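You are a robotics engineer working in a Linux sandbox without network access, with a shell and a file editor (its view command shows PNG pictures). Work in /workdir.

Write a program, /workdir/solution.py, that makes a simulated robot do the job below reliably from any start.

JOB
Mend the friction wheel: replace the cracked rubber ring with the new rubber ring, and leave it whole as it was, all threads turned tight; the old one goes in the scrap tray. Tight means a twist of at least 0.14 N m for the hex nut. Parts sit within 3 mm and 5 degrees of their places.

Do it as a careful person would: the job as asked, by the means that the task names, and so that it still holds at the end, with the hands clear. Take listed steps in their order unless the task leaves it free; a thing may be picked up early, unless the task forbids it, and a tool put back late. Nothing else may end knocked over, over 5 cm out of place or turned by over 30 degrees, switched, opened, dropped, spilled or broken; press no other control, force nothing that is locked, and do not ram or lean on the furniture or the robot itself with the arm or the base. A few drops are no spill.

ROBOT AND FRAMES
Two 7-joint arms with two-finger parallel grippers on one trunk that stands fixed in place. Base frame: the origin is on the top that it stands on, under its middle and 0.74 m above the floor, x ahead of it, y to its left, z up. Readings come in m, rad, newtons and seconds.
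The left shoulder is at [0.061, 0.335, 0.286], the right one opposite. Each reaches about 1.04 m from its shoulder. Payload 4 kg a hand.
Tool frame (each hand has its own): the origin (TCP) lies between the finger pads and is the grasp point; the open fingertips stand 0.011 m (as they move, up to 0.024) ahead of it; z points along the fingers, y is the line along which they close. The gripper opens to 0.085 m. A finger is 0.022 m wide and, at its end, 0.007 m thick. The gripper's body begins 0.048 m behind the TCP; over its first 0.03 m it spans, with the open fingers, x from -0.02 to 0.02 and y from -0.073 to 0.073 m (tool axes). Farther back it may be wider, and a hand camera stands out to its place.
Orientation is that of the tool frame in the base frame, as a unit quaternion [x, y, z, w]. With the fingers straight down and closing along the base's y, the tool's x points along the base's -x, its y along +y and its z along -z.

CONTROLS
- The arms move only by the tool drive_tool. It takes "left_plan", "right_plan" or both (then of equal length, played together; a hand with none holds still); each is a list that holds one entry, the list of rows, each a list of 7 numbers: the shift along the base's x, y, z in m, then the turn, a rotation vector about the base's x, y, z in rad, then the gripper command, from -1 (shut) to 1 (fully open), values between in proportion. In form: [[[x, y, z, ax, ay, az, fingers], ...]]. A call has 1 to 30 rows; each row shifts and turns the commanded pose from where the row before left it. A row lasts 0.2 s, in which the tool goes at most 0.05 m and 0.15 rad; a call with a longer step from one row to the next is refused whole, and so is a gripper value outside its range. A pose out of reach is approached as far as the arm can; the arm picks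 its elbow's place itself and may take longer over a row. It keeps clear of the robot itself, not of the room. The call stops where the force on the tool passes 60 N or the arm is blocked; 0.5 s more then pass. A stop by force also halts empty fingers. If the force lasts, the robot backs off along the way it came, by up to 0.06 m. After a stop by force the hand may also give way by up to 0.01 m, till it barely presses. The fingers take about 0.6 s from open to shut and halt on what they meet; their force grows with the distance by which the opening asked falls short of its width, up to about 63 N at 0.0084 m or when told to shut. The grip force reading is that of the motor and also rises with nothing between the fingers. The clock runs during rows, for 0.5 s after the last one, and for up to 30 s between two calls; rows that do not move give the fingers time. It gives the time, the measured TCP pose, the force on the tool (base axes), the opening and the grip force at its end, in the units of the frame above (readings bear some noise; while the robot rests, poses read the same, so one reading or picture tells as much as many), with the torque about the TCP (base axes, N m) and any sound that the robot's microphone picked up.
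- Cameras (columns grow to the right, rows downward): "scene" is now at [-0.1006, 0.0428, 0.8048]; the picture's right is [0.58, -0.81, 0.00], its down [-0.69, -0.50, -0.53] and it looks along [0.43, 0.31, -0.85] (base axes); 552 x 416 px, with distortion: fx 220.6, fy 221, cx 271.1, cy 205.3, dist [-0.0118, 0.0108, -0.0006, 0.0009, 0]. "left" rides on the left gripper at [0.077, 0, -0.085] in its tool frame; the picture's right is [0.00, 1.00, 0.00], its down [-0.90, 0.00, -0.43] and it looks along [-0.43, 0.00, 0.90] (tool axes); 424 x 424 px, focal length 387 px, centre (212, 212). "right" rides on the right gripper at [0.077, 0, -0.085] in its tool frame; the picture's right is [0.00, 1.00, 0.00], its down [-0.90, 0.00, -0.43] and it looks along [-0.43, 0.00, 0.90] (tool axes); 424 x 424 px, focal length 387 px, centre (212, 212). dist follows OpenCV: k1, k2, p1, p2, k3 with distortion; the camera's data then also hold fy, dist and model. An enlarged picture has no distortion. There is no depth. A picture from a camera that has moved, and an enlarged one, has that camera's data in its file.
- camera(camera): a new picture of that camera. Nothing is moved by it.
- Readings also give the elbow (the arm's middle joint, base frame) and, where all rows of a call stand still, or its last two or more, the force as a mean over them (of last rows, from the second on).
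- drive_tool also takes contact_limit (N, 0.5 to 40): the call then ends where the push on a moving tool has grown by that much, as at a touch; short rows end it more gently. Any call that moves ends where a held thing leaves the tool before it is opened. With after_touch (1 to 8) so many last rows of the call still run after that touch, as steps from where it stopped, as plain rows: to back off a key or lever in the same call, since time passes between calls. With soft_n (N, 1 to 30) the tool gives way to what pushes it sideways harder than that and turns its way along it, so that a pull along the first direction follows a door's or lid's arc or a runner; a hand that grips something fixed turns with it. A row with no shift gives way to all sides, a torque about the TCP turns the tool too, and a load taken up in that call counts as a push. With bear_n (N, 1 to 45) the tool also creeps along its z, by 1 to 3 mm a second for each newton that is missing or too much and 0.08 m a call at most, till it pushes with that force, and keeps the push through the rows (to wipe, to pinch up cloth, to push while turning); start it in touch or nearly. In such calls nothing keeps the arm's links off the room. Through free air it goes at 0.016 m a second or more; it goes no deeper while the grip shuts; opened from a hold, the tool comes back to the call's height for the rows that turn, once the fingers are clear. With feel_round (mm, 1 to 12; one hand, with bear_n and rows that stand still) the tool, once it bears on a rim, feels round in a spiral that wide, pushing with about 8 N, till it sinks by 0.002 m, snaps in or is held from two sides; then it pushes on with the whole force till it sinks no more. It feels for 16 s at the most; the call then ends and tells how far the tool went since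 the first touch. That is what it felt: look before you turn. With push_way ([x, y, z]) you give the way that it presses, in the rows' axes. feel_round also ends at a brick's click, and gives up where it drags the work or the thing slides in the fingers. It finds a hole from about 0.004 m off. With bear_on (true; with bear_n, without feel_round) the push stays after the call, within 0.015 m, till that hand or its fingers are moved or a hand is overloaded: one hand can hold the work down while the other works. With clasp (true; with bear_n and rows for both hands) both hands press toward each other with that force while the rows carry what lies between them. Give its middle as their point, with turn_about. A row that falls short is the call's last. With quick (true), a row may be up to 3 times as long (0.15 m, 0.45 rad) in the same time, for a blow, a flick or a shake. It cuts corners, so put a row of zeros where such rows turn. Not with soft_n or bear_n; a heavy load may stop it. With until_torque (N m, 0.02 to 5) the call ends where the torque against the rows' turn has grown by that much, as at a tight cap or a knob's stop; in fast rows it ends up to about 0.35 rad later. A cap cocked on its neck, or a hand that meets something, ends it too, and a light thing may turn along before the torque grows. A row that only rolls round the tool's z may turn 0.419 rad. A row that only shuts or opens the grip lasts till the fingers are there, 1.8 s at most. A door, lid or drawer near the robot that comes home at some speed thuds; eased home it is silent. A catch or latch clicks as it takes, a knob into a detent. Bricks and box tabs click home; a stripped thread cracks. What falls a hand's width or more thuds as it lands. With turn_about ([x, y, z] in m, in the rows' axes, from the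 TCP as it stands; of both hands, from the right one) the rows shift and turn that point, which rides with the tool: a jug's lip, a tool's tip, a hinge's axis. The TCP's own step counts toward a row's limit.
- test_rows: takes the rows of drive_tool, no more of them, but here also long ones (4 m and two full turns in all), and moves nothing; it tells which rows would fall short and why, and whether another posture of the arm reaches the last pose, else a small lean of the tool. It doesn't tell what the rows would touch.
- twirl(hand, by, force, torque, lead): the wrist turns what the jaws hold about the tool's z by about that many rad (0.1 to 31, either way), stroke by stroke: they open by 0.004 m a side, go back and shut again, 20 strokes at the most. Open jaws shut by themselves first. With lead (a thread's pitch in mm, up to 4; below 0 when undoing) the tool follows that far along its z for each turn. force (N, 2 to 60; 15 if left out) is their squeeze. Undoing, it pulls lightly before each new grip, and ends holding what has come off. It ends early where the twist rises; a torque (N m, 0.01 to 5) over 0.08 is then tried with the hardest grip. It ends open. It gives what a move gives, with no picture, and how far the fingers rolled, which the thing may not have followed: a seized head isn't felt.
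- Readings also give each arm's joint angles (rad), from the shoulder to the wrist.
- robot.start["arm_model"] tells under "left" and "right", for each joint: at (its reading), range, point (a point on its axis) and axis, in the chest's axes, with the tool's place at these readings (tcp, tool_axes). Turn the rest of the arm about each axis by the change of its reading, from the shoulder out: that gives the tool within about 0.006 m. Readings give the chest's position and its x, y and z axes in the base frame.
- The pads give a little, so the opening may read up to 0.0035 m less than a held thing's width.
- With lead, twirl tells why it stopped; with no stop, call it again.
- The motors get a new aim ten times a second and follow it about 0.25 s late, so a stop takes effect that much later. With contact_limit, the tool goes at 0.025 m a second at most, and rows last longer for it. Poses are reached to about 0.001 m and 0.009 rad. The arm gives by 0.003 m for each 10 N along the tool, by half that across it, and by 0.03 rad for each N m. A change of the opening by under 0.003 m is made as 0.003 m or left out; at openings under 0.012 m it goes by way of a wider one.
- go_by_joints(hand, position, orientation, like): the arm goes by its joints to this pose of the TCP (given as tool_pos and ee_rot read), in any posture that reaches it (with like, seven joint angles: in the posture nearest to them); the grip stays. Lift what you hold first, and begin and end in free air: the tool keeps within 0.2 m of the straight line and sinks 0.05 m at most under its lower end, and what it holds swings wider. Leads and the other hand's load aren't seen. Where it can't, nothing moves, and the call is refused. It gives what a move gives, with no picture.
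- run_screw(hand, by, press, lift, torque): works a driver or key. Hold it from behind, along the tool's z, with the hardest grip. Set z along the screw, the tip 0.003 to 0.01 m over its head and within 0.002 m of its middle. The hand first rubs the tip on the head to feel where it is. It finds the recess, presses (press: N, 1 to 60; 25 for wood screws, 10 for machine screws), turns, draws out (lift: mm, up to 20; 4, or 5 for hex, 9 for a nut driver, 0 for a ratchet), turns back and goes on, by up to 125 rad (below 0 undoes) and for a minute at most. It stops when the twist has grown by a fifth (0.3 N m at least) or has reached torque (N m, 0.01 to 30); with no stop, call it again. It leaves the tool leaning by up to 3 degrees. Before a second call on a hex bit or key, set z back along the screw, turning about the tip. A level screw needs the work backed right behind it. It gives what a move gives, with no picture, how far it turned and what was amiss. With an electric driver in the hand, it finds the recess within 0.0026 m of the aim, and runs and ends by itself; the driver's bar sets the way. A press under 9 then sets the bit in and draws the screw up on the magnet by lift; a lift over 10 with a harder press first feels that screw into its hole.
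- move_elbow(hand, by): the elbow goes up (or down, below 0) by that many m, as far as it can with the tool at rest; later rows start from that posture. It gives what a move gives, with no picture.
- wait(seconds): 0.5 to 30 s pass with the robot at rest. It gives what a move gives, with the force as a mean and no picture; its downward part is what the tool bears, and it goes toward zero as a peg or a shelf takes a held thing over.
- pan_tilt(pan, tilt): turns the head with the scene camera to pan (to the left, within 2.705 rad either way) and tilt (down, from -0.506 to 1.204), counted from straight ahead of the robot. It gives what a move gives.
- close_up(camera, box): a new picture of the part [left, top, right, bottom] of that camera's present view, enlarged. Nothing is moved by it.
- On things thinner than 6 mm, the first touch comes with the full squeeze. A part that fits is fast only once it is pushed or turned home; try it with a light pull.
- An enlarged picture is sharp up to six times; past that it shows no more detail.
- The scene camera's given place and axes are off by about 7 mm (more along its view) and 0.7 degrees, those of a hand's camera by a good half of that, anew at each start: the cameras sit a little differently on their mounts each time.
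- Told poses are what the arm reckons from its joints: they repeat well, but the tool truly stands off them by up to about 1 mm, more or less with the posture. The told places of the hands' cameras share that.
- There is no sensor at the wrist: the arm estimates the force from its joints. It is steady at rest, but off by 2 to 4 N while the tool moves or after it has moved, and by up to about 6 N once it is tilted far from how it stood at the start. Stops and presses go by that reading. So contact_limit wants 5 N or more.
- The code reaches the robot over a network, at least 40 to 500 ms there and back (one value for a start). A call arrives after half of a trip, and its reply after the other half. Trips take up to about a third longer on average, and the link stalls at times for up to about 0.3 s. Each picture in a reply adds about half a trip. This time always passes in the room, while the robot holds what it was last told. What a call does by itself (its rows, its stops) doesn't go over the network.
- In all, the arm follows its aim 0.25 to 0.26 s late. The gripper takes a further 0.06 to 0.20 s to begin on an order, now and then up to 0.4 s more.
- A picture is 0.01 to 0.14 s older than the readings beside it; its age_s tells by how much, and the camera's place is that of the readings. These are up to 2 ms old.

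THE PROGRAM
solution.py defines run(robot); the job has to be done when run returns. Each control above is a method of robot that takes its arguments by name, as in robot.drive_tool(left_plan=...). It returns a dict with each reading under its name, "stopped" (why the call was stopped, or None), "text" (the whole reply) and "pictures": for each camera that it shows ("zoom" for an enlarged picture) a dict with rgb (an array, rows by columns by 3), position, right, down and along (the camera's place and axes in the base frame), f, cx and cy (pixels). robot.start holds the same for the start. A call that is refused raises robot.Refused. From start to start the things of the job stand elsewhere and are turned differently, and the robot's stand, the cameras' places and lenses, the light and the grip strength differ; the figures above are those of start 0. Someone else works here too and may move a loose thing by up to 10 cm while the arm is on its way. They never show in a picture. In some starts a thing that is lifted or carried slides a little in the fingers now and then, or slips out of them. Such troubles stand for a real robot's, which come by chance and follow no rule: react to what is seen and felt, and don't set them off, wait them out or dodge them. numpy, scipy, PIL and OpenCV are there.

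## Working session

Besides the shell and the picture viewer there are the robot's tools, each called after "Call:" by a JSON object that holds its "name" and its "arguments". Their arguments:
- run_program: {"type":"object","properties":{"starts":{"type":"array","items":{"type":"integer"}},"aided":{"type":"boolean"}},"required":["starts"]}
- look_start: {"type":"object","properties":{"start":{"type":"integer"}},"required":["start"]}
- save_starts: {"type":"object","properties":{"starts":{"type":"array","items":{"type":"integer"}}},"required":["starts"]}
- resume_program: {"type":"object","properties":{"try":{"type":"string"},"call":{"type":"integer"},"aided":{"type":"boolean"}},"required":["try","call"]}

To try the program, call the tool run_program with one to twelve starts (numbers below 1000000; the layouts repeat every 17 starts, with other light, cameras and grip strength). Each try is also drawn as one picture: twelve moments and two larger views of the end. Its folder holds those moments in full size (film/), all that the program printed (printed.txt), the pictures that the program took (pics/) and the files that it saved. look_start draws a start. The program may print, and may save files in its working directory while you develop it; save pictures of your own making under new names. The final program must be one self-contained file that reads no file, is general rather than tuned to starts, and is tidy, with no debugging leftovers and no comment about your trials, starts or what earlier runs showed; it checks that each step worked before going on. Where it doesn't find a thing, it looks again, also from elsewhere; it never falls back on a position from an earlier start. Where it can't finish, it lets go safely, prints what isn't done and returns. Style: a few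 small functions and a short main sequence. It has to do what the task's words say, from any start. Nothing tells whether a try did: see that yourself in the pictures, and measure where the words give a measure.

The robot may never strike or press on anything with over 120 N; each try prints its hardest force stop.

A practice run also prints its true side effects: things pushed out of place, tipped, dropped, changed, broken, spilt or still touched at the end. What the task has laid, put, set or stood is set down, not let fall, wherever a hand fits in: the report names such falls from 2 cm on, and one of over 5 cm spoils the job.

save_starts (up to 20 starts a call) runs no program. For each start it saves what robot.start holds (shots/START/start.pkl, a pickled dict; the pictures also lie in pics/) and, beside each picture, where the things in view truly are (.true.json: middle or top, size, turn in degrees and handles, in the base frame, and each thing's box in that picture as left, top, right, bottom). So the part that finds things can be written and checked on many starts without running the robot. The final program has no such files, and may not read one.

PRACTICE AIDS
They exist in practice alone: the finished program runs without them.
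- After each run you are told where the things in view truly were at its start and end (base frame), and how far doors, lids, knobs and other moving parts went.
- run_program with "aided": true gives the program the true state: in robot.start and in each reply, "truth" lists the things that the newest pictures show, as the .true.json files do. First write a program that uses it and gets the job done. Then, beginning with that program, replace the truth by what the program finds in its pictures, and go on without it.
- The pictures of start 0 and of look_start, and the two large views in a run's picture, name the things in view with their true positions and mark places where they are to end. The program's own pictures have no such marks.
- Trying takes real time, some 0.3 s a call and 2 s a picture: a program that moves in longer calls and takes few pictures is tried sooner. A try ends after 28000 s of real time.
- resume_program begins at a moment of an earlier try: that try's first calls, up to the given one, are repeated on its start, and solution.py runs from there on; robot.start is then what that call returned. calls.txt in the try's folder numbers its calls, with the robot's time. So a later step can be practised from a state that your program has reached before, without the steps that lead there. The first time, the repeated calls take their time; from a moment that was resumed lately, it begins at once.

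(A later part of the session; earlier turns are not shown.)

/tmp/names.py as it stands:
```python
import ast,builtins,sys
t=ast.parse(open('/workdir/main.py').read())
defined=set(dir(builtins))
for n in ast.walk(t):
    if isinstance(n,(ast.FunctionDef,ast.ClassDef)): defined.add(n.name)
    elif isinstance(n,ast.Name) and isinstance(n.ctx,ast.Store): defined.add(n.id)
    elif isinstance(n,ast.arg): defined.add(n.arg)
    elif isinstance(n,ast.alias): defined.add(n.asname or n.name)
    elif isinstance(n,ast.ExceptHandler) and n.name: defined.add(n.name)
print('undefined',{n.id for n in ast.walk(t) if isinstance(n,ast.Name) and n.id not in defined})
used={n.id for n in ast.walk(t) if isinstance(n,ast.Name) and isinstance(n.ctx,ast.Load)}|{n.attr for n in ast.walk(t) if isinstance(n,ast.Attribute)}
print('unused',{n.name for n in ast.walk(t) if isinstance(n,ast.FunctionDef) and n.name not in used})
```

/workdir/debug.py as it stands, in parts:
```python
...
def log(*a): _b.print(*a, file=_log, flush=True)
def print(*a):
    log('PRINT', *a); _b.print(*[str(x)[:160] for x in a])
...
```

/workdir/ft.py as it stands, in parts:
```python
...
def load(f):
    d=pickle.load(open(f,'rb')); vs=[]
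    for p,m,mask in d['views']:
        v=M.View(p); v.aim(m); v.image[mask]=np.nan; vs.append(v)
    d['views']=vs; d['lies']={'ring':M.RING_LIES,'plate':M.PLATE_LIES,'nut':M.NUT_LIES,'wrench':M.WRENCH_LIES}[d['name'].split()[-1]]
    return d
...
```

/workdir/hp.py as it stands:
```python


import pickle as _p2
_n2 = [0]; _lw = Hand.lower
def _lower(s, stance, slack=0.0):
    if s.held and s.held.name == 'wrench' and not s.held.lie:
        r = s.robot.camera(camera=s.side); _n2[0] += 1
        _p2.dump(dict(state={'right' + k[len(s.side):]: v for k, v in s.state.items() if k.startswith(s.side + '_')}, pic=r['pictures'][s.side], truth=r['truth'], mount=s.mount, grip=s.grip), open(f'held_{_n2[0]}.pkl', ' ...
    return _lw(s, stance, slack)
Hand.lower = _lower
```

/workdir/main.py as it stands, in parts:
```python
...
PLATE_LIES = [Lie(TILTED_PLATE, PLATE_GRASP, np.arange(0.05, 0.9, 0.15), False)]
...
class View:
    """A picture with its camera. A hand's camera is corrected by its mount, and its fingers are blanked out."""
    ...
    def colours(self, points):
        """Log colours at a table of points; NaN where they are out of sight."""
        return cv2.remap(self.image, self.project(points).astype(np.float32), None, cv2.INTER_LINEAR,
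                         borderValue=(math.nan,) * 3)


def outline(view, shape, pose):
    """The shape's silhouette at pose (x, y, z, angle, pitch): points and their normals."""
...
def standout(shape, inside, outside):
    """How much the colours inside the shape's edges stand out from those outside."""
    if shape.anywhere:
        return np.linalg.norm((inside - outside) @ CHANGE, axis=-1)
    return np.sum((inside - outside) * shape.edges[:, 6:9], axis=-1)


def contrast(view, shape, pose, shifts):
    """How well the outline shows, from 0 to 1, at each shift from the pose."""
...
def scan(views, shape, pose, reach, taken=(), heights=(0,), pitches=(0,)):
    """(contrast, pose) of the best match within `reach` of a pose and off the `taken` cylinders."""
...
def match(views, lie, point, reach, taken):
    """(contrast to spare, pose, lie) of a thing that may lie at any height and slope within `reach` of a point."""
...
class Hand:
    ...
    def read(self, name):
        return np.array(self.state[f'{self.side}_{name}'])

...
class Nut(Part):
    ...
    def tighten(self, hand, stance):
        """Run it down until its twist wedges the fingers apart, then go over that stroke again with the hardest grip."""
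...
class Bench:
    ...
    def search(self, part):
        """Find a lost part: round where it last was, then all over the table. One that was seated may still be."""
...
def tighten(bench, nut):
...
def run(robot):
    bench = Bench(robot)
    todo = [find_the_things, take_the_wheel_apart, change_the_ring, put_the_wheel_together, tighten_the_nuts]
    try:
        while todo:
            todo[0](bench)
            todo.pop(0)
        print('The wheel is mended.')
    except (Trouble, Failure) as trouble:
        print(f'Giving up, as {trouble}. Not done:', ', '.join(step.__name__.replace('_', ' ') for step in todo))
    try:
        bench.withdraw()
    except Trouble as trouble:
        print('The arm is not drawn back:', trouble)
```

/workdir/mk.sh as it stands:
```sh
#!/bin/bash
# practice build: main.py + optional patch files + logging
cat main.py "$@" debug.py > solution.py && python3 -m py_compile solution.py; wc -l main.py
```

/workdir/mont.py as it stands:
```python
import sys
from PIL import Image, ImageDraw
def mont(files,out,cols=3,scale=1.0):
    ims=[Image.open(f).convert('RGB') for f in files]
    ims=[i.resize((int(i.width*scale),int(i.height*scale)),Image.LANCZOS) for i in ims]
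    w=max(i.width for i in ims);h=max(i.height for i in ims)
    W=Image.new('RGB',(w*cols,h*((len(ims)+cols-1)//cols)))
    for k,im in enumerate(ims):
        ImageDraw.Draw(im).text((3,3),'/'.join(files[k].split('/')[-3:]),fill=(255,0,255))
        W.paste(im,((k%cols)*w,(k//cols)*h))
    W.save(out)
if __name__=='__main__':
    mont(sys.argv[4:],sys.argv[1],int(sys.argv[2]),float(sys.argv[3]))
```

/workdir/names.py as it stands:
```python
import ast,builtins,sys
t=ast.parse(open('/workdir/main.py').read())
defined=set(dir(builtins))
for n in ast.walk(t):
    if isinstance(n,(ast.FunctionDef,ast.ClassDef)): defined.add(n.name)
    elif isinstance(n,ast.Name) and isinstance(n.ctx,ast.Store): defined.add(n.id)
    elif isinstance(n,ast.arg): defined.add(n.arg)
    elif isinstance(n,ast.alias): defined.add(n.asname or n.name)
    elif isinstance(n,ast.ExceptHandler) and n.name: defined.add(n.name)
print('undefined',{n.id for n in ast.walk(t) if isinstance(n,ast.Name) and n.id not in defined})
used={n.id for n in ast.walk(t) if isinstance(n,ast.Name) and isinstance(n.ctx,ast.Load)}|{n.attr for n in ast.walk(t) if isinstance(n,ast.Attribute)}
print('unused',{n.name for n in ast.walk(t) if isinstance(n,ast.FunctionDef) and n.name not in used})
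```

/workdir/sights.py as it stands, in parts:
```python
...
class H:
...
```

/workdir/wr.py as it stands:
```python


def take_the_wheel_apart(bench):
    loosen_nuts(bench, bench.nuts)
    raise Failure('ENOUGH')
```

```bash
cd /workdir; cat > cnt.py <<'E'
import sys, glob, re
for d in sorted(glob.glob('runs/%s_*' % sys.argv[1])):
    L = open(d + '/log.txt').read(); out = []
    for blk in re.findall(r'>> tighten.*?<< tighten', L, re.S):
        spin, rest = blk.split('<< spin'); n = 0; t0 = None
        for l in spin.split('\n'):
            m = re.search(r't=(\d+)', l)
            if not m: continue
            t = int(m[1])
            if 'quick' in l: last = t - t0; n += 1
            t0 = t
        tops = re.findall(r'feel_top.*-> ([\d.]+)', blk)
        out.append(f"calls {n} last {last}s +{rest.count('quick') - 2} tops {tops}")
    print(d[5:], ' | '.join(out))
E
python3 cnt.py 073; grep -E 'feel_top|detach' runs/073_start384/log.txt | head -14 | cut -c1-120
```

```text
073_start372 calls 11 last 6s +3 tops ['0.0146', '0.0078'] | calls 12 last 3s +1 tops ['0.0148', '0.0076'] | calls 11 last 9s +2 tops ['0.0137', '0.0066']
073_start373 calls 11 last 8s +2 tops ['0.0147', '0.0078'] | calls 11 last 9s +2 tops ['0.0146', '0.0078'] | calls 11 last 3s +4 tops ['0.0144', '0.0082']
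073_start374 calls 11 last 8s +2 tops ['0.0147', '0.0079'] | calls 11 last 6s +3 tops ['0.0148', '0.0083'] | calls 11 last 4s +4 tops ['0.0138', '0.0075']
073_start375 calls 11 last 6s +3 tops ['0.0143', '0.0076'] | calls 11 last 6s +3 tops ['0.0143', '0.0075'] | calls 11 last 6s +3 tops ['0.0131', '0.0066']
073_start376 calls 11 last 3s +4 tops ['0.0150', '0.0086'] | calls 12 last 3s +0 tops ['0.0141', '0.0070'] | calls 12 last 4s +1 tops ['0.0151', '0.0080']
073_start377 calls 11 last 3s +4 tops ['0.0147', '0.0084'] | calls 11 last 8s +2 tops ['0.0150', '0.0079'] | calls 11 last 3s +4 tops ['0.0137', '0.0073']
073_start378 calls 11 last 5s +3 tops ['0.0152', '0.0085'] | calls 11 last 5s +3 tops ['0.0151', '0.0085'] | calls 9 last 9s +8 tops ['0.0142', '0.0087']
073_start379 calls 11 last 9s +2 tops ['0.0144', '0.0073'] | calls 11 last 6s +3 tops ['0.0144', '0.0079'] | calls 11 last 2s +4 tops ['0.0131', '0.0066']
073_start381 calls 11 last 6s +3 tops ['0.0145', '0.0075'] | calls 11 last 3s +4 tops ['0.0144', '0.0078'] | calls 11 last 3s +4 tops ['0.0132', '0.0069']
073_start382 calls 11 last 4s +4 tops ['0.0144', '0.0081'] | calls 11 last 9s +2 tops ['0.0148', '0.0078'] | calls 11 last 3s +4 tops ['0.0138', '0.0074']
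073_start383 calls 11 last 3s +4 tops ['0.0144', '0.0080'] | calls 11 last 9s +2 tops ['0.0148', '0.0076'] | calls 11 last 3s +4 tops ['0.0135', '0.0072']
073_start384 calls 11 last 6s +3 tops ['0.0144', '0.0078'] | calls 11 last 8s +2 tops ['0.0146', '0.0075'] | calls 11 last 3s +4 tops ['0.0144', '0.0080']
<< feel_top first nut right [0.184 0.071 0.05 ] y31 l0 -> 0.0074
<< feel_top first nut right [0.1851 0.0698 0.05  ] y31 l0 -> 0.0136
>> detach first nut right [0.1851 0.0698 0.0575] y31 l0 t=302
<< detach first nut right [0.1851 0.0698 0.0575] y31 l0 -> None
<< feel_top second nut right [0.1312 0.1008 0.05  ] y151 l0 -> 0.0074
<< feel_top second nut right [0.1323 0.1002 0.05  ] y151 l0 -> 0.0138
>> detach second nut right [0.1323 0.1002 0.0575] y151 l0 t=484
<< detach second nut right [0.1323 0.1002 0.0575] y151 l0 -> None
<< feel_top third nut right [0.1318 0.0402 0.05  ] y91 l0 -> 0.0075
<< feel_top third nut right [0.1325 0.0396 0.05  ] y91 l0 -> 0.0138
>> detach third nut right [0.1325 0.0396 0.0575] y91 l0 t=667
<< detach third nut right [0.1325 0.0396 0.0575] y91 l0 -> None
<< feel_top first nut right [0.1851 0.0698 0.05  ] y31 l0 -> 0.0144
<< feel_top first nut right [0.1851 0.0698 0.05  ] y31 l0 -> 0.0078
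```

```bash
cd /workdir; cp main.py main_v12.py; python3 - <<'E'
s = open('main.py').read()
def rep(a, b):
    global s
    assert s.count(a) == 1, a
    s = s.replace(a, b)
rep("""    except (Trouble, Failure) as trouble:
        print(f'Giving up, as {trouble}. Not done:', ', '.join(step.__name__.replace('_', ' ') for step in todo))
""", """    except Exception as trouble:
        print(f'Giving up ({trouble}). Not done:', ', '.join(step.__name__.replace('_', ' ') for step in todo))
""")
open('main.py', 'w').write(s)
E
python3 names.py; grep -n -i -E 'truth|debug|start [0-9]|trial|open\(|pickle|TODO|layout' main.py; grep -n 'print(' main.py; cp main.py solution.py; python3 -m py_compile solution.py
```

```text
undefined set()
unused {'__init__', 'run'}
347:    def trial(self, swing):
727:            if hand.can(*legs, *stance.trial(place.swing)):
951:            onward = [*self.way(hand, pick[1], put[1])[::2], put[1].raised(0.05)._asdict(), *put[1].trial(put[2].swing)]
1260:    todo = [find_the_things, take_the_wheel_apart, change_the_ring, put_the_wheel_together, tighten_the_nuts]
1262:        while todo:
1263:            todo[0](bench)
1264:            todo.pop(0)
1267:        print(f'Giving up ({trouble}). Not done:', ', '.join(step.__name__.replace('_', ' ') for step in todo))
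500:                print('The arm stays as it is:', refusal)
782:            print('No view from there:', trouble)
1066:                print('Trying again:', trouble)
1156:        print('The wrench is not back in its stand:', failure)
1265:        print('The wheel is mended.')
1267:        print(f'Giving up ({trouble}). Not done:', ', '.join(step.__name__.replace('_', ' ') for step in todo))
1271:        print('The arm is not drawn back:', trouble)
```

```bash
cd /workdir; sed -i 's/\btrial(/reach_test(/g' main.py; grep -n 'reach_test' main.py | cut -c1-140; cp main.py solution.py; python3 -m py_compile solution.py; awk 'length > 130' main.py | wc -l
```

```text
347:    def reach_test(self, swing):
727:            if hand.can(*legs, *stance.reach_test(place.swing)):
951:            onward = [*self.way(hand, pick[1], put[1])[::2], put[1].raised(0.05)._asdict(), *put[1].reach_test(put[2].swing)]
1
```

Call:
{"name": "run_program", "arguments": {"starts": [385,386,387,388,389,390,391,392,393,394,395,396]}}

```text
start 385: the program ran to its end; ended at 1658 s after 622 calls; force stops 0; side effects: none; picture: runs/074_start385/film.png
truly, at the start (base frame, m): new rubber ring middle [0.213, -0.559, 0.007], turned 103.0 degrees; side plate middle [0.2, -0.32, 0.056], turned 90.0 degrees; cracked rubber ring middle [0.2, -0.32, 0.04], turned 90.0 degrees; scrap top [0.306, -0.093, 0.004], turned 88.0 degrees; scrap tray middle [0.306, -0.093, 0.015], turned 88.0 degrees; socket wrench middle [0.068, -0.124, 0.057], turned 87.0 degrees; wrench stand middle [0.068, -0.124, 0.019], turned 87.0 degrees
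truly, at the end (base frame, m): new rubber ring middle [0.2, -0.321, 0.04], turned 78.0 degrees; side plate middle [0.2, -0.32, 0.055], turned 89.0 degrees; hex nut middle [0.165, -0.32, 0.055], turned 87.0 degrees; cracked rubber ring middle [0.305, -0.093, 0.011], turned -172.0 degrees; scrap top [0.306, -0.093, 0.004], turned 88.0 degrees; leaflet middle [-0.123, -0.415, 0.133], turned 89.0 degrees
Trying again: the right arm stopped: stopped in row 8 (right hand): the held thing left the tool; the commanded pose is now the measured one
The wheel is mended.

start 386: the program ran to its end; ended at 1371 s after 574 calls; force stops 0; side effects: none; picture: runs/074_start386/film.png
truly, at the start (base frame, m): new rubber ring middle [0.309, -0.401, 0.007], turned 178.0 degrees; side plate middle [0.2, -0.22, 0.056], turned 90.0 degrees; hex nut middle [0.165, -0.22, 0.055], turned 90.0 degrees; cracked rubber ring middle [0.2, -0.22, 0.04], turned 90.0 degrees; scrap top [0.288, 0.053, 0.004], turned 115.0 degrees; scrap tray middle [0.288, 0.053, 0.015], turned 115.0 degrees
truly, at the end (base frame, m): new rubber ring middle [0.201, -0.22, 0.04], turned 72.0 degrees; side plate middle [0.201, -0.22, 0.055], turned 90.0 degrees; hex nut middle [0.165, -0.22, 0.055], turned 87.0 degrees; hex nut middle [0.217, -0.25, 0.055], turned 88.0 degrees; cracked rubber ring middle [0.288, 0.053, 0.011], turned 34.0 degrees; scrap top [0.288, 0.053, 0.004], turned 115.0 degrees; scrap tray middle [0.288, 0.053, 0.015], turned 115.0 degrees
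The wheel is mended.

start 387: the program ran to its end; ended at 1408 s after 585 calls; force stops 0; side effects: none; picture: runs/074_start387/film.png
truly, at the start (base frame, m): new rubber ring middle [0.198, 0.299, 0.007], turned -74.0 degrees; side plate middle [0.15, 0.07, 0.056], turned -90.0 degrees; cracked rubber ring middle [0.15, 0.07, 0.04], turned -90.0 degrees; scrap top [0.038, -0.167, 0.004], turned -88.0 degrees; socket wrench middle [0.248, -0.062, 0.057], turned -94.0 degrees; leaflet middle [0.454, 0.241, 0.133], turned -99.0 degrees; wrench stand middle [0.248, -0.062, 0.019], turned -94.0 degrees
truly, at the end (base frame, m): new rubber ring middle [0.149, 0.07, 0.04], turned -2.0 degrees; side plate middle [0.15, 0.07, 0.055], turned -90.0 degrees; hex nut middle [0.185, 0.07, 0.055], turned -92.0 degrees; hex nut middle [0.132, 0.1, 0.055], turned -117.0 degrees; hex nut middle [0.132, 0.04, 0.055], turned -94.0 degrees; cracked rubber ring middle [0.039, -0.167, 0.011], turned -138.0 degrees; scrap top [0.038, -0.167, 0.004], turned -88.0 degrees; socket wrench middle [0.249, -0.062, 0.057], turned -93.0 degrees; wrench stand middle [0.248, -0.062, 0.019], turned -94.0 degrees; leaflet middle [0.454, 0.241, 0.133], turned -99.0 degrees; scrap tray middle [0.038, -0.167, 0.015], turned -88.0 degrees; chute slick can middle [0.579, -0.45, 0.514], turned -106.0 degrees
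The wheel is mended.

start 388: the program ran to its end; ended at 1363 s after 565 calls; force stops 0; side effects: none; picture: runs/074_start388/film.png
truly, at the start (base frame, m): new rubber ring middle [0.275, -0.407, 0.007], turned 164.0 degrees; side plate middle [0.2, -0.22, 0.056], turned 90.0 degrees; cracked rubber ring middle [0.2, -0.22, 0.04], turned 90.0 degrees; scrap top [0.286, 0.085, 0.004], turned 106.0 degrees; scrap tray middle [0.286, 0.085, 0.015], turned 106.0 degrees; socket wrench middle [0.106, -0.073, 0.057], turned 100.0 degrees; wrench stand middle [0.106, -0.073, 0.019], turned 100.0 degrees
truly, at the end (base frame, m): new rubber ring middle [0.2, -0.22, 0.04], turned 105.0 degrees; side plate middle [0.2, -0.219, 0.055], turned 90.0 degrees; hex nut middle [0.165, -0.22, 0.055], turned 87.0 degrees; hex nut middle [0.218, -0.19, 0.055], turned 87.0 degrees; cracked rubber ring middle [0.288, 0.084, 0.011], turned 25.0 degrees; scrap top [0.286, 0.085, 0.004], turned 106.0 degrees; scrap tray middle [0.286, 0.085, 0.015], turned 106.0 degrees
The wheel is mended.

start 389: the program ran to its end; ended at 1104 s after 542 calls; force stops 0; side effects: none; picture: runs/074_start389/film.png
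truly, at the start (base frame, m): new rubber ring middle [0.316, -0.381, 0.007], turned -159.0 degrees; side plate middle [0.2, -0.27, 0.056], turned 90.0 degrees; cracked rubber ring middle [0.2, -0.27, 0.04], turned 90.0 degrees; scrap top [0.17, 0.054, 0.004], turned 93.0 degrees; socket wrench middle [0.074, -0.167, 0.057], turned 119.0 degrees; scrap tray middle [0.17, 0.054, 0.015], turned 93.0 degrees; wrench stand middle [0.074, -0.167, 0.019], turned 119.0 degrees
truly, at the end (base frame, m): new rubber ring middle [0.316, -0.381, 0.007], turned -159.0 degrees; side plate middle [0.2, -0.27, 0.056], turned 90.0 degrees; hex nut middle [0.165, -0.27, 0.055], turned 90.0 degrees; hex nut middle [0.217, -0.3, 0.055], turned 91.0 degrees; hex nut middle [0.217, -0.24, 0.055], turned 90.0 degrees; cracked rubber ring middle [0.2, -0.27, 0.04], turned 90.0 degrees; scrap top [0.17, 0.054, 0.004], turned 93.0 degrees; scrap tray middle [0.17, 0.054, 0.015], turned 93.0 degrees
No view from there: the right arm stopped: stopped in row 16 (right hand): the arm was blocked (hand on something outside); the commanded pose is now the measured one
No view from there: the right arm stopped: stopped in row 16 (right hand): the arm was blocked (hand on something outside); the commanded pose is now the measured one
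No view from there: the left arm stopped: out of reach
Giving up (the wrench is not to be found). Not done: take the wheel apart, change the ring, put the wheel together, tighten the nuts

start 390: the program ran to its end; ended at 1766 s after 670 calls; force stops 0; side effects: none; picture: runs/074_start390/film.png
truly, at the start (base frame, m): new rubber ring middle [0.217, -0.371, 0.007], turned -150.0 degrees; side plate middle [0.2, -0.22, 0.056], turned 90.0 degrees; cracked rubber ring middle [0.2, -0.22, 0.04], turned 90.0 degrees; scrap top [0.31, 0.041, 0.004], turned 84.0 degrees; scrap tray middle [0.31, 0.041, 0.015], turned 84.0 degrees; socket wrench middle [0.133, 0.011, 0.057], turned 101.0 degrees
truly, at the end (base frame, m): new rubber ring middle [0.2, -0.221, 0.04], turned -149.0 degrees; side plate middle [0.199, -0.22, 0.055], turned 90.0 degrees; hex nut middle [0.165, -0.22, 0.055], turned 86.0 degrees; cracked rubber ring middle [0.308, 0.039, 0.011], turned -157.0 degrees; scrap top [0.31, 0.041, 0.004], turned 84.0 degrees; scrap tray middle [0.31, 0.041, 0.015], turned 84.0 degrees; socket wrench middle [0.132, 0.011, 0.057], turned 101.0 degrees; wrench stand middle [0.133, 0.011, 0.019], turned 101.0 degrees
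Trying again: the left arm stopped: stopped in row 7 (left hand): the held thing left the tool; the commanded pose is now the measured one
Trying again: the left arm stopped: stopped in row 8 (left hand): the held thing left the tool; the commanded pose is now the measured one
The wheel is mended.

start 391: the program ran to its end; ended at 1222 s after 583 calls; force stops 0; side effects: none; picture: runs/074_start391/film.png
truly, at the start (base frame, m): new rubber ring middle [0.259, 0.083, 0.007], turned 17.0 degrees; side plate middle [0.2, 0.28, 0.056], turned 90.0 degrees; hex nut middle [0.165, 0.28, 0.055], turned 90.0 degrees; hex nut middle [0.218, 0.25, 0.055], turned 90.0 degrees; hex nut middle [0.218, 0.31, 0.055], turned 90.0 degrees; cracked rubber ring middle [0.2, 0.28, 0.04], turned 90.0 degrees; scrap tray middle [0.24, 0.617, 0.015], turned 74.0 degrees; socket wrench middle [0.073, 0.467, 0.057], turned 85.0 degrees; wrench stand middle [0.073, 0.467, 0.019], turned 85.0 degrees
truly, at the end (base frame, m): new rubber ring middle [0.259, 0.083, 0.007], turned 17.0 degrees; side plate middle [0.199, 0.192, 0.038], turned 92.0 degrees; hex nut middle [0.155, 0.155, 0.005], turned -20.0 degrees; cracked rubber ring middle [0.2, 0.28, 0.04], turned 90.0 degrees; scrap top [0.24, 0.617, 0.004], turned 74.0 degrees; scrap tray middle [0.24, 0.617, 0.015], turned 74.0 degrees; socket wrench middle [0.074, 0.467, 0.057], turned 85.0 degrees; wrench stand middle [0.073, 0.467, 0.019], turned 85.0 degrees
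Trying again: the right arm stopped: stopped in row 6 (right hand): the held thing left the tool; the commanded pose is now the measured one
No view from there: the right arm stopped: out of reach
Giving up (the side plate is not to be found). Not done: take the wheel apart, change the ring, put the wheel together, tighten the nuts

start 392: the program ran to its end; ended at 1565 s after 639 calls; force stops 0; side effects: none; picture: runs/074_start392/film.png
truly, at the start (base frame, m): new rubber ring middle [0.243, -0.515, 0.007], turned 154.0 degrees; side plate middle [0.2, -0.27, 0.056], turned 90.0 degrees; cracked rubber ring middle [0.2, -0.27, 0.04], turned 90.0 degrees; scrap top [0.255, -0.07, 0.004], turned 65.0 degrees; scrap tray middle [0.255, -0.07, 0.015], turned 65.0 degrees
truly, at the end (base frame, m): new rubber ring middle [0.201, -0.27, 0.04], turned -131.0 degrees; side plate middle [0.2, -0.27, 0.055], turned 90.0 degrees; hex nut middle [0.165, -0.27, 0.055], turned 87.0 degrees; cracked rubber ring middle [0.257, -0.071, 0.011], turned 95.0 degrees; scrap top [0.255, -0.07, 0.004], turned 65.0 degrees; leaflet middle [-0.1, -0.422, 0.133], turned 92.0 degrees
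The wheel is mended.

start 393: the program ran to its end; ended at 1553 s after 598 calls; force stops 0; side effects: none; picture: runs/074_start393/film.png
truly, at the start (base frame, m): new rubber ring middle [0.248, -0.514, 0.007], turned 108.0 degrees; side plate middle [0.2, -0.32, 0.056], turned 90.0 degrees; cracked rubber ring middle [0.2, -0.32, 0.04], turned 90.0 degrees; scrap top [0.278, -0.074, 0.004], turned 113.0 degrees; scrap tray middle [0.278, -0.074, 0.015], turned 113.0 degrees
truly, at the end (base frame, m): new rubber ring middle [0.201, -0.319, 0.04], turned 135.0 degrees; side plate middle [0.199, -0.32, 0.055], turned 90.0 degrees; hex nut middle [0.165, -0.32, 0.055], turned 87.0 degrees; cracked rubber ring middle [0.28, -0.075, 0.011], turned 32.0 degrees; scrap top [0.278, -0.074, 0.004], turned 113.0 degrees
Trying again: the left arm stopped: stopped in row 8 (left hand): the held thing left the tool; the commanded pose is now the measured one
The wheel is mended.

start 394: the program ran to its end; ended at 1579 s after 585 calls; force stops 0; side effects: none; picture: runs/074_start394/film.png
truly, at the start (base frame, m): new rubber ring middle [0.195, -0.504, 0.007], turned -45.0 degrees; side plate middle [0.2, -0.32, 0.056], turned 90.0 degrees; cracked rubber ring middle [0.2, -0.32, 0.04], turned 90.0 degrees; scrap top [0.282, -0.014, 0.004], turned 118.0 degrees; scrap tray middle [0.282, -0.014, 0.015], turned 118.0 degrees
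truly, at the end (base frame, m): new rubber ring middle [0.201, -0.32, 0.04], turned 26.0 degrees; side plate middle [0.199, -0.32, 0.055], turned 90.0 degrees; hex nut middle [0.165, -0.32, 0.055], turned 88.0 degrees; cracked rubber ring middle [0.283, -0.012, 0.011], turned 37.0 degrees; scrap top [0.282, -0.014, 0.004], turned 118.0 degrees; leaflet middle [-0.111, -0.439, 0.133], turned 94.0 degrees; scrap tray middle [0.282, -0.014, 0.015], turned 118.0 degrees
The wheel is mended.

start 395: the program ran to its end; ended at 1556 s after 620 calls; force stops 0; side effects: none; picture: runs/074_start395/film.png
truly, at the start (base frame, m): new rubber ring middle [0.19, -0.375, 0.007], turned -178.0 degrees; side plate middle [0.2, -0.22, 0.056], turned 90.0 degrees; cracked rubber ring middle [0.2, -0.22, 0.04], turned 90.0 degrees; scrap top [0.302, -0.017, 0.004], turned 93.0 degrees; scrap tray middle [0.302, -0.017, 0.015], turned 93.0 degrees
truly, at the end (base frame, m): new rubber ring middle [0.201, -0.22, 0.04], turned -131.0 degrees; side plate middle [0.2, -0.221, 0.055], turned 90.0 degrees; hex nut middle [0.165, -0.22, 0.055], turned 87.0 degrees; cracked rubber ring middle [0.303, -0.017, 0.011], turned -167.0 degrees; scrap top [0.302, -0.017, 0.004], turned 93.0 degrees; scrap tray middle [0.302, -0.017, 0.015], turned 93.0 degrees
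Trying again: the left arm reaches no place for the new ring
Trying again: the left arm stopped: stopped in row 26 (left hand): the held thing left the tool; the commanded pose is now the measured one
The wheel is mended.

start 396: the program ran to its end; ended at 1502 s after 597 calls; force stops 0; side effects: none; picture: runs/074_start396/film.png
truly, at the start (base frame, m): new rubber ring middle [0.291, -0.594, 0.007], turned 103.0 degrees; side plate middle [0.2, -0.32, 0.056], turned 90.0 degrees; cracked rubber ring middle [0.2, -0.32, 0.04], turned 90.0 degrees; scrap top [0.255, -0.004, 0.004], turned 101.0 degrees; scrap tray middle [0.255, -0.004, 0.015], turned 101.0 degrees; socket wrench middle [0.068, -0.185, 0.057], turned 108.0 degrees
truly, at the end (base frame, m): new rubber ring middle [0.201, -0.32, 0.04], turned -90.0 degrees; side plate middle [0.2, -0.32, 0.055], turned 90.0 degrees; hex nut middle [0.165, -0.32, 0.055], turned 87.0 degrees; cracked rubber ring middle [0.254, -0.003, 0.011], turned 131.0 degrees; scrap top [0.255, -0.004, 0.004], turned 101.0 degrees; scrap tray middle [0.255, -0.004, 0.015], turned 101.0 degrees; leaflet middle [-0.133, -0.432, 0.133], turned 90.0 degrees
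The wheel is mended.
```

View /workdir/runs/074_start389/film.png

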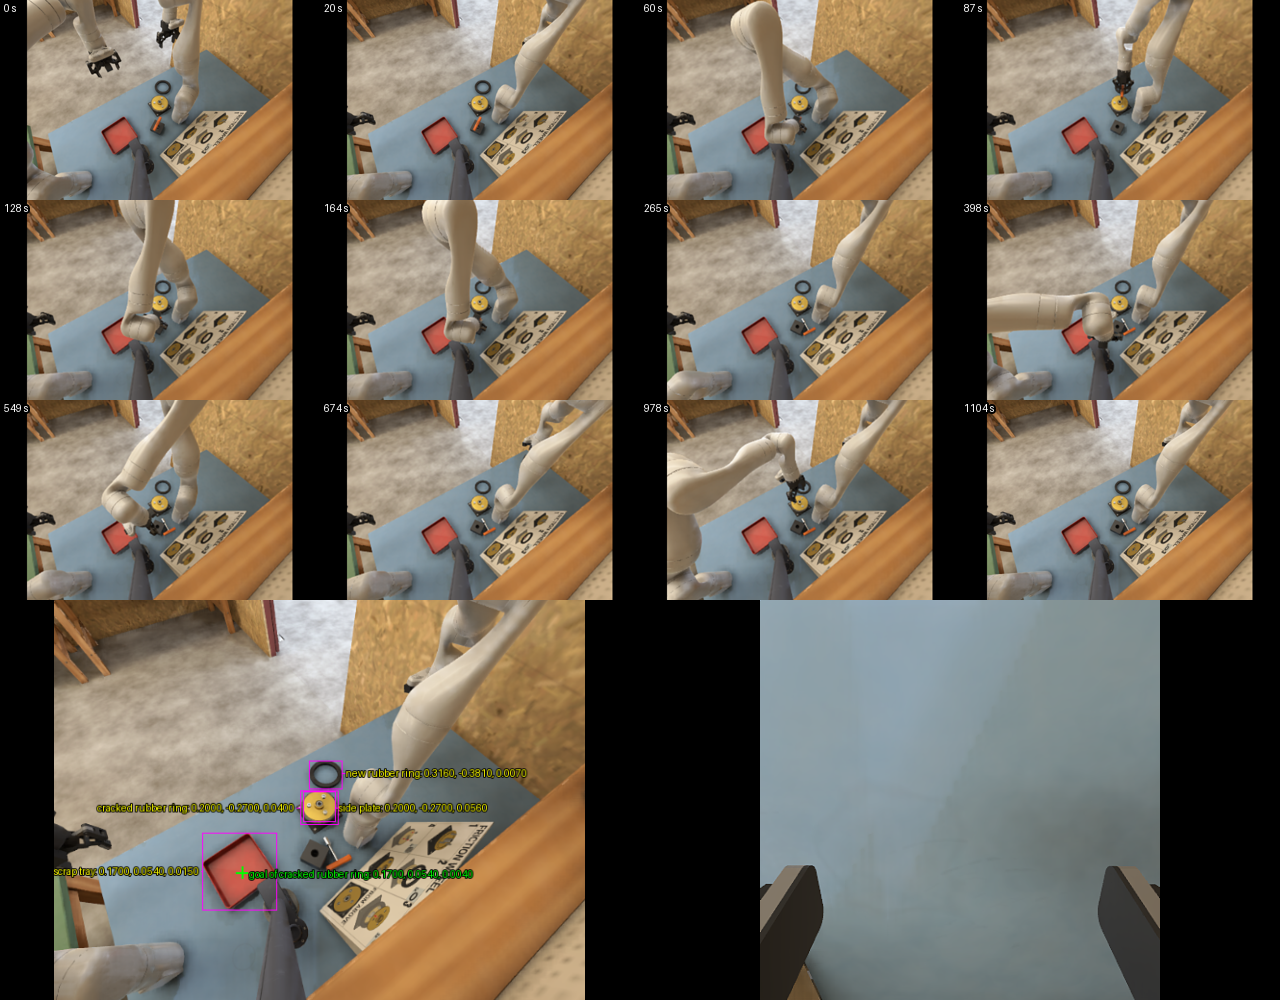

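```bash
cd /workdir; cut -c1-110 runs/074_start389/calls.txt | grep -v test_rows | sed -n 18,60p; ls runs/074_start389/pics | grep png | head -30 | tr '\n' ' '
```

```text
24 46.3 s drive_tool
25 46.4 s camera
27 48.8 s drive_tool
28 48.9 s camera
30 51.2 s drive_tool
31 51.3 s camera
34 56.2 s drive_tool
35 56.3 s camera
36 60.4 s drive_tool
37 61.6 s drive_tool
38 63.8 s drive_tool
40 69.9 s drive_tool
41 72.3 s drive_tool
42 73.0 s drive_tool
43 74.6 s drive_tool
44 75.3 s drive_tool
45 79.6 s drive_tool
46 81.0 s drive_tool
47 86.9 s drive_tool
48 87.7 s drive_tool
49 89.2 s drive_tool
50 90.0 s drive_tool
51 107.4 s drive_tool
52 111.6 s drive_tool
53 113.0 s drive_tool
55 117.3 s drive_tool
56 121.9 s drive_tool
57 122.8 s drive_tool
58 124.3 s drive_tool
59 125.3 s drive_tool
60 128.3 s drive_tool
63 129.9 s drive_tool
64 130.0 s camera
65 133.7 s drive_tool
66 134.9 s drive_tool
67 136.9 s drive_tool
69 142.9 s drive_tool
70 145.4 s drive_tool
71 146.2 s drive_tool
72 147.7 s drive_tool
73 148.4 s drive_tool
74 152.7 s drive_tool
75 155.2 s drive_tool
000_left.png 000_right.png 000_scene.png 009_scene.png 013_left.png 016_left.png 020_left.png 023_left.png 028_right.png 032_right.png 035_right.png 038_right.png 043_right.png 081_right.png 107_right.png 112_left.png 116_left.png 141_left.png 147_right.png 158_right.png 172_left.png 181_left.png 185_left.png 188_left.png 192_left.png 195_left.png 202_left.png 205_left.png 221_left.png 225_right.png 
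```

```bash
cd /workdir; cut -c1-110 runs/074_start389/calls.txt | sed -n 76,112p | tr '\n' ';'; cd runs/074_start389; python3 ../../mont.py /tmp/m.png 3 0.8 pics/081_right.png pics/107_right.png pics/112_left.png pics/116_left.png pics/147_right.png pics/158_right.png; cd ../..; ./mk.sh wr.py hp.py
```

```text
76 155.3 s test_rows;77 158.9 s drive_tool;78 163.2 s drive_tool;79 164.0 s drive_tool;80 165.4 s drive_tool;81 166.2 s drive_tool;82 168.4 s drive_tool;83 168.5 s test_rows;84 168.6 s test_rows;85 170.0 s drive_tool;86 170.1 s camera;87 176.8 s drive_tool;88 176.9 s test_rows;89 182.7 s drive_tool;90 182.8 s camera;91 183.0 s test_rows;92 187.4 s drive_tool;93 187.5 s camera;94 187.8 s test_rows;95 187.9 s test_rows;96 188.0 s test_rows;97 188.1 s test_rows;98 188.2 s test_rows;99 188.3 s test_rows;100 188.4 s test_rows;101 188.5 s test_rows;102 188.6 s test_rows;103 188.7 s test_rows;104 188.8 s test_rows;105 188.9 s test_rows;106 188.9 s test_rows;107 189.0 s test_rows;108 189.1 s test_rows;109 189.2 s test_rows;110 189.4 s test_rows;111 189.4 s test_rows;112 189.5 s test_rows;1271 main.py
```

View /tmp/m.png

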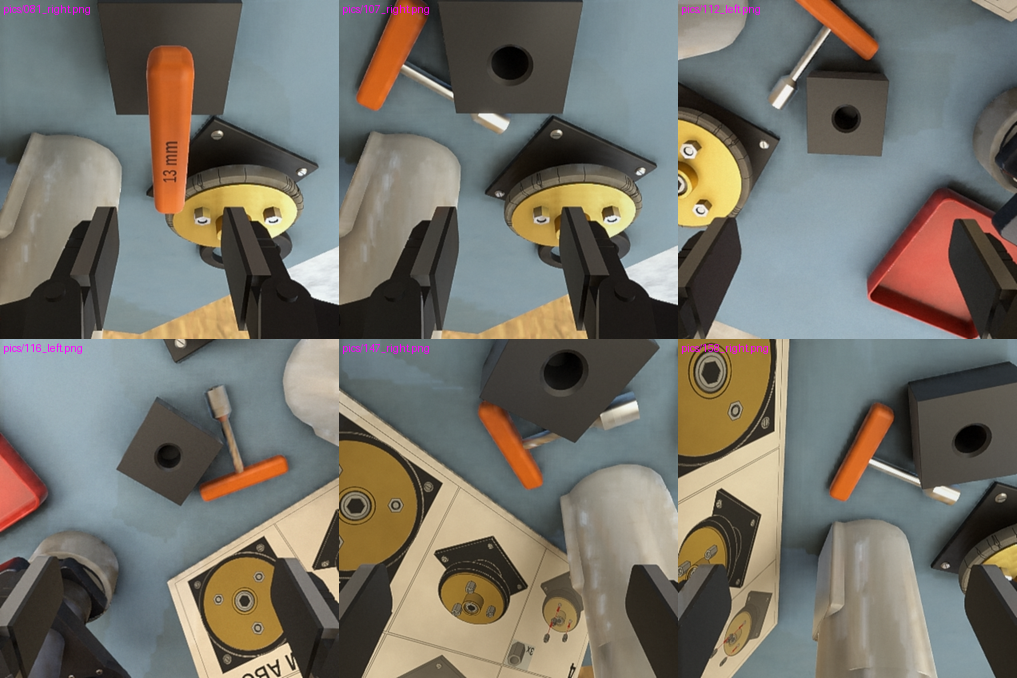

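View /workdir/runs/074_start391/film.png

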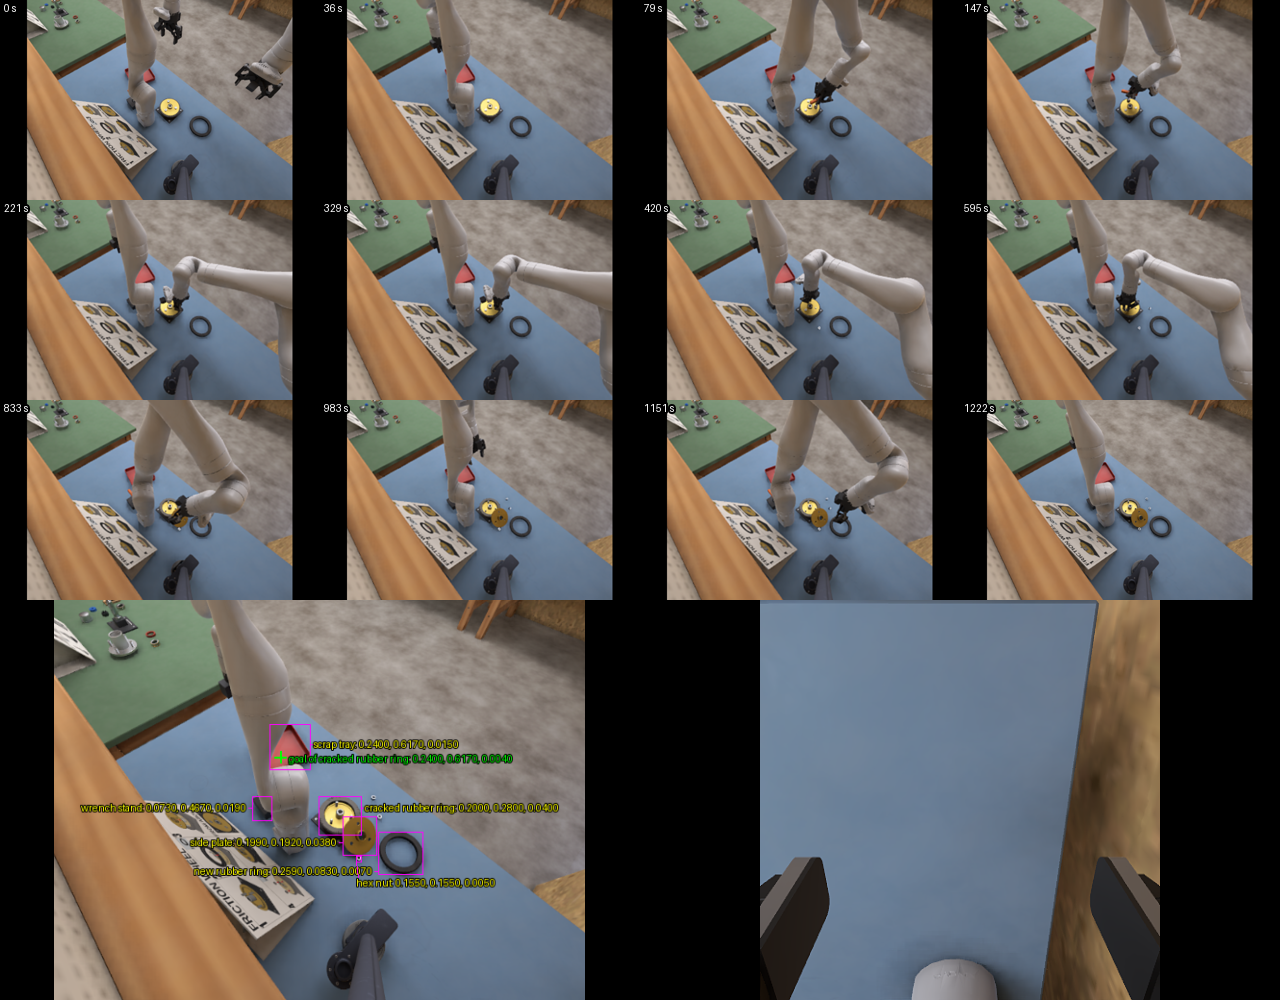

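```bash
cd /workdir; grep -n camera runs/074_start391/calls.txt | tail -48 | head -14 | tr '\n' ';'; ls runs/074_start391/pics | grep png | tail -48 | head -20 | tr '\n' ' '; cd runs/074_start391; f=$(ls pics/*.png | tail -48 | head -12); python3 ../../mont.py /tmp/m.png 4 0.62 $f; ls pics/*png | wc -l
```

```text
403:403 876.0 s camera;406:406 879.6 s camera;410:410 897.4 s camera;413:413 900.8 s camera;416:416 911.2 s camera;419:419 914.6 s camera;423:423 931.4 s camera;424:424 934.0 s camera;427:427 940.5 s camera;430:430 946.3 s camera;433:433 950.0 s camera;436:436 954.5 s camera;440:440 965.4 s camera;443:443 969.3 s camera;447_left.png 451_left.png 455_right.png 458_right.png 461_right.png 464_right.png 469_left.png 470_scene.png 473_left.png 476_left.png 479_left.png 482_left.png 486_right.png 489_right.png 493_left.png 497_left.png 500_left.png 503_left.png 507_right.png 510_right.png 79
```

View /tmp/m.png

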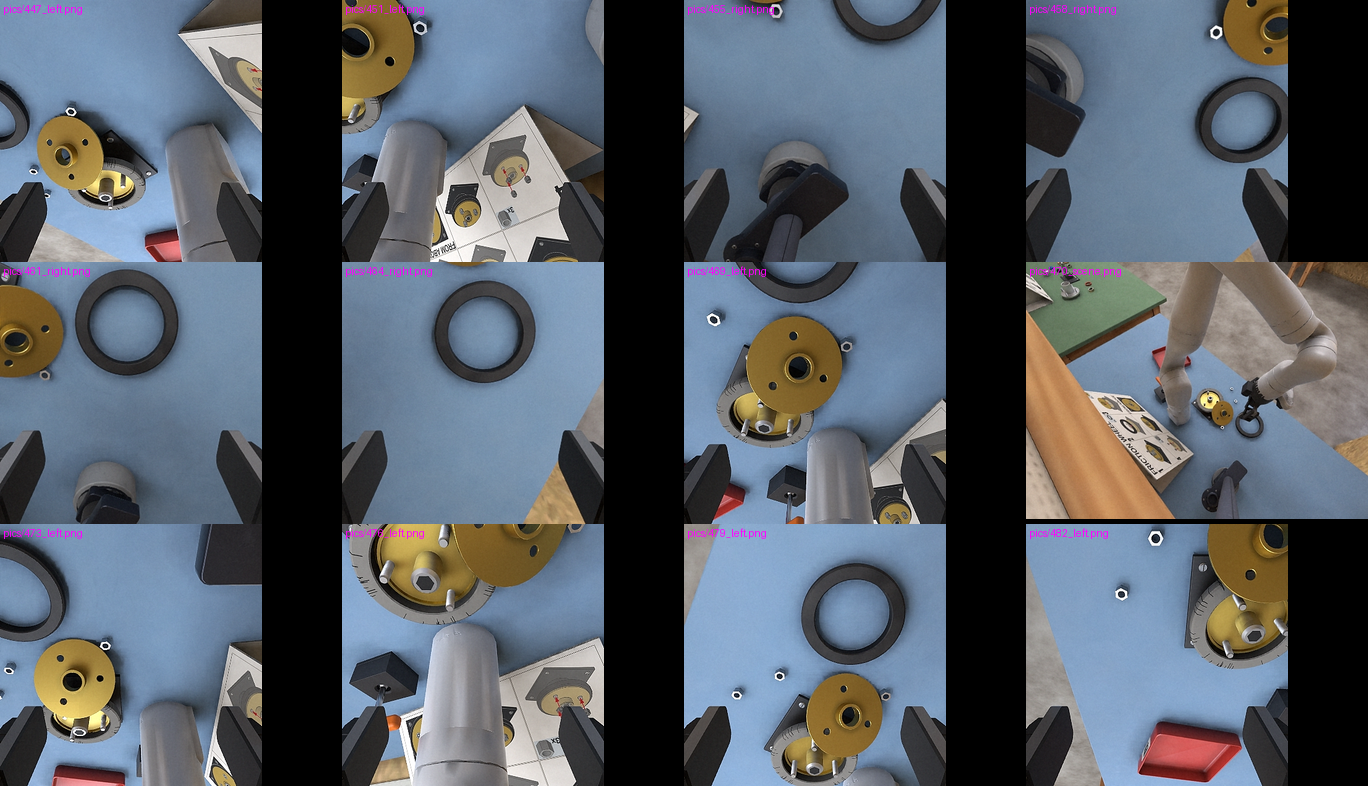

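```bash
cd /workdir; cat > off.py <<'E'
from sights import *
import sys, time
def view(f, w=0.085):
    j = json.load(open(f[:-4] + '.json')); p = {a: (np.array(v) if isinstance(v, list) else v) for a, v in j.items()}; p['rgb'] = np.array(Image.open(f).convert('RGB'))
    return M.View(p, H(np.zeros(6), p, w))
def terms(v, shape, pose):
    pts, nrm = M.outline(v, shape, pose)
    ins, out = (v.colours((pts + s * shape.grain * nrm)[None]) for s in (-1, 1))
    st = M.standout(shape, ins, out); hues = shape.edges[:, 9:]
    un = M.standout(shape, ins, np.roll(ins, 1, axis=1))
    oh = np.linalg.norm(np.diff(ins) + hues, axis=-1) / (0.4 + 0.4 * np.linalg.norm(hues, axis=1))
    return 'step %.2f uneven %.2f offhue %.2f hue %s' % (np.nanmedian(st), np.nanmedian(un), np.nanmedian(oh), np.nanmedian(-np.diff(ins)[0], axis=0))
E
ls runs/074_start391/pics/*.png | sed -n 22,31p | xargs -n1 basename | tr '\n' ' '; cat > t1.py <<'E'
from off import *
d = 'runs/074_start391/pics/'
fs = sorted(glob.glob(d + '*.png'))
for fa, fb in ((fs[21], fs[22]), (fs[23], fs[24]), (d + '469_left.png', d + '473_left.png')):
    vs = [view(fa), view(fb)]
    sp, pose, lie = M.match(vs, M.PLATE_LIES[0], np.array([0.2, 0.2]), 0.11, [])
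    print(fa[-13:], fb[-13:], '%.2f' % (sp + 0.64), pose)
    for v in vs: print('   ', M.contrast(v, lie.shape, pose, np.zeros((1, 3))), terms(v, lie.shape, pose))
E
python3 t1.py
```

```text
371_right.png 374_right.png 377_right.png 380_right.png 383_right.png 406_left.png 409_left.png 413_right.png 416_right.png 419_right.png 371_right.png 374_right.png 0.64 [ 0.1987  0.1996  0.0261 -1.5259  0.5852]
    [0.7698] step 2.76 uneven 0.11 offhue 0.25 hue [0.2525 0.7532]
    [0.5172] step 1.98 uneven 0.16 offhue 0.32 hue [0.2206 0.6615]
377_right.png 380_right.png 0.29 [ 0.2005  0.2021  0.0305 -2.2191  0.5312]
    [0.3786] step 0.79 uneven 0.17 offhue 0.32 hue [0.2056 0.6595]
    [0.2052] step 0.66 uneven 0.39 offhue 0.56 hue [0.1393 0.4721]
/469_left.png /473_left.png 0.81 [ 0.1987  0.1997  0.0347 -1.5556  0.5786]
    [0.8357] step 3.24 uneven 0.06 offhue 0.27 hue [0.2463 0.726 ]
    [0.7878] step 2.89 uneven 0.06 offhue 0.33 hue [0.1819 0.6542]
```

```bash
cd /workdir; cd runs/074_start391; f=$(ls pics/*.png | sed -n 18,25p); python3 ../../mont.py /tmp/m.png 4 0.62 $f; cd ../..; cat > t1.py <<'E'
from off import *
d = 'runs/074_start391/pics/'
fs = sorted(glob.glob(d + '*.png'))
true = np.array([0.1987, 0.1997, 0.0347, -1.5556, 0.5786])
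for f in fs[17:32]:
    v = view(f); s, p = M.scan([v], M.TILTED_PLATE, true * (1,1,1,0,0), 0.01, (), (-0.005, 0, 0.005), [0.58])
    print(f[-13:], '%.2f' % s, p, terms(v, M.TILTED_PLATE, p))
E
python3 t1.py
```

```text
349_right.png 0.00 [ 0.1987  0.1997  0.0347 -0.      0.    ] step nan uneven nan offhue nan hue [nan nan]
361_right.png 0.75 [ 0.2037  0.2047  0.0347 -1.7952  0.58  ] step 2.63 uneven 0.09 offhue 0.26 hue [0.2424 0.7203]
364_right.png 0.73 [ 0.1987  0.2047  0.0297 -1.7952  0.58  ] step 2.59 uneven 0.08 offhue 0.25 hue [0.2585 0.7388]
367_right.png 0.67 [ 0.2037  0.2047  0.0397 -1.7952  0.58  ] step 2.61 uneven 0.17 offhue 0.31 hue [0.2083 0.673 ]
371_right.png 0.62 [ 0.1937  0.2047  0.0347 -1.7952  0.58  ] step 2.69 uneven 0.16 offhue 0.35 hue [0.2144 0.6434]
374_right.png 0.56 [ 0.2037  0.1997  0.0297 -1.7952  0.58  ] step 1.99 uneven 0.13 offhue 0.34 hue [0.2176 0.6508]
377_right.png 0.75 [ 0.1937  0.2047  0.0347 -1.7952  0.58  ] step 2.76 uneven 0.09 offhue 0.27 hue [0.2366 0.7145]
380_right.png 0.50 [ 0.2037  0.2047  0.0347 -1.7952  0.58  ] step 1.88 uneven 0.29 offhue 0.50 hue [0.1539 0.5145]
383_right.png 0.53 [ 0.1937  0.1997  0.0297 -1.7952  0.58  ] step 1.65 uneven 0.19 offhue 0.48 hue [0.155  0.5301]
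/406_left.png 0.74 [ 0.1937  0.1997  0.0347 -2.6928  0.58  ] step 1.55 uneven 0.06 offhue 0.30 hue [0.2164 0.6811]
/409_left.png 0.57 [ 0.1887  0.1947  0.0297 -1.7952  0.58  ] step 1.89 uneven 0.10 offhue 0.52 hue [0.1231 0.5023]
413_right.png 0.66 [ 0.2037  0.2047  0.0397 -1.7952  0.58  ] step 2.62 uneven 0.15 offhue 0.30 hue [0.2118 0.6817]
416_right.png 0.62 [ 0.1937  0.2047  0.0347 -1.7952  0.58  ] step 2.72 uneven 0.16 offhue 0.33 hue [0.2148 0.6637]
419_right.png 0.34 [ 0.1987  0.1997  0.0297 -1.7952  0.58  ] step 2.77 uneven 0.07 offhue 0.36 hue [0.1826 0.6239]
/447_left.png 0.80 [ 0.1987  0.1997  0.0347 -1.3464  0.58  ] step 2.77 uneven 0.05 offhue 0.35 hue [0.2016 0.6421]/workdir/off.py:12: RuntimeWarning: All-NaN slice encountered
  return 'step %.2f uneven %.2f offhue %.2f hue %s' % (np.nanmedian(st), np.nanmedian(un), np.nanmedian(oh), np.nanmedian(-np.diff(ins)[0], axis=0))
```

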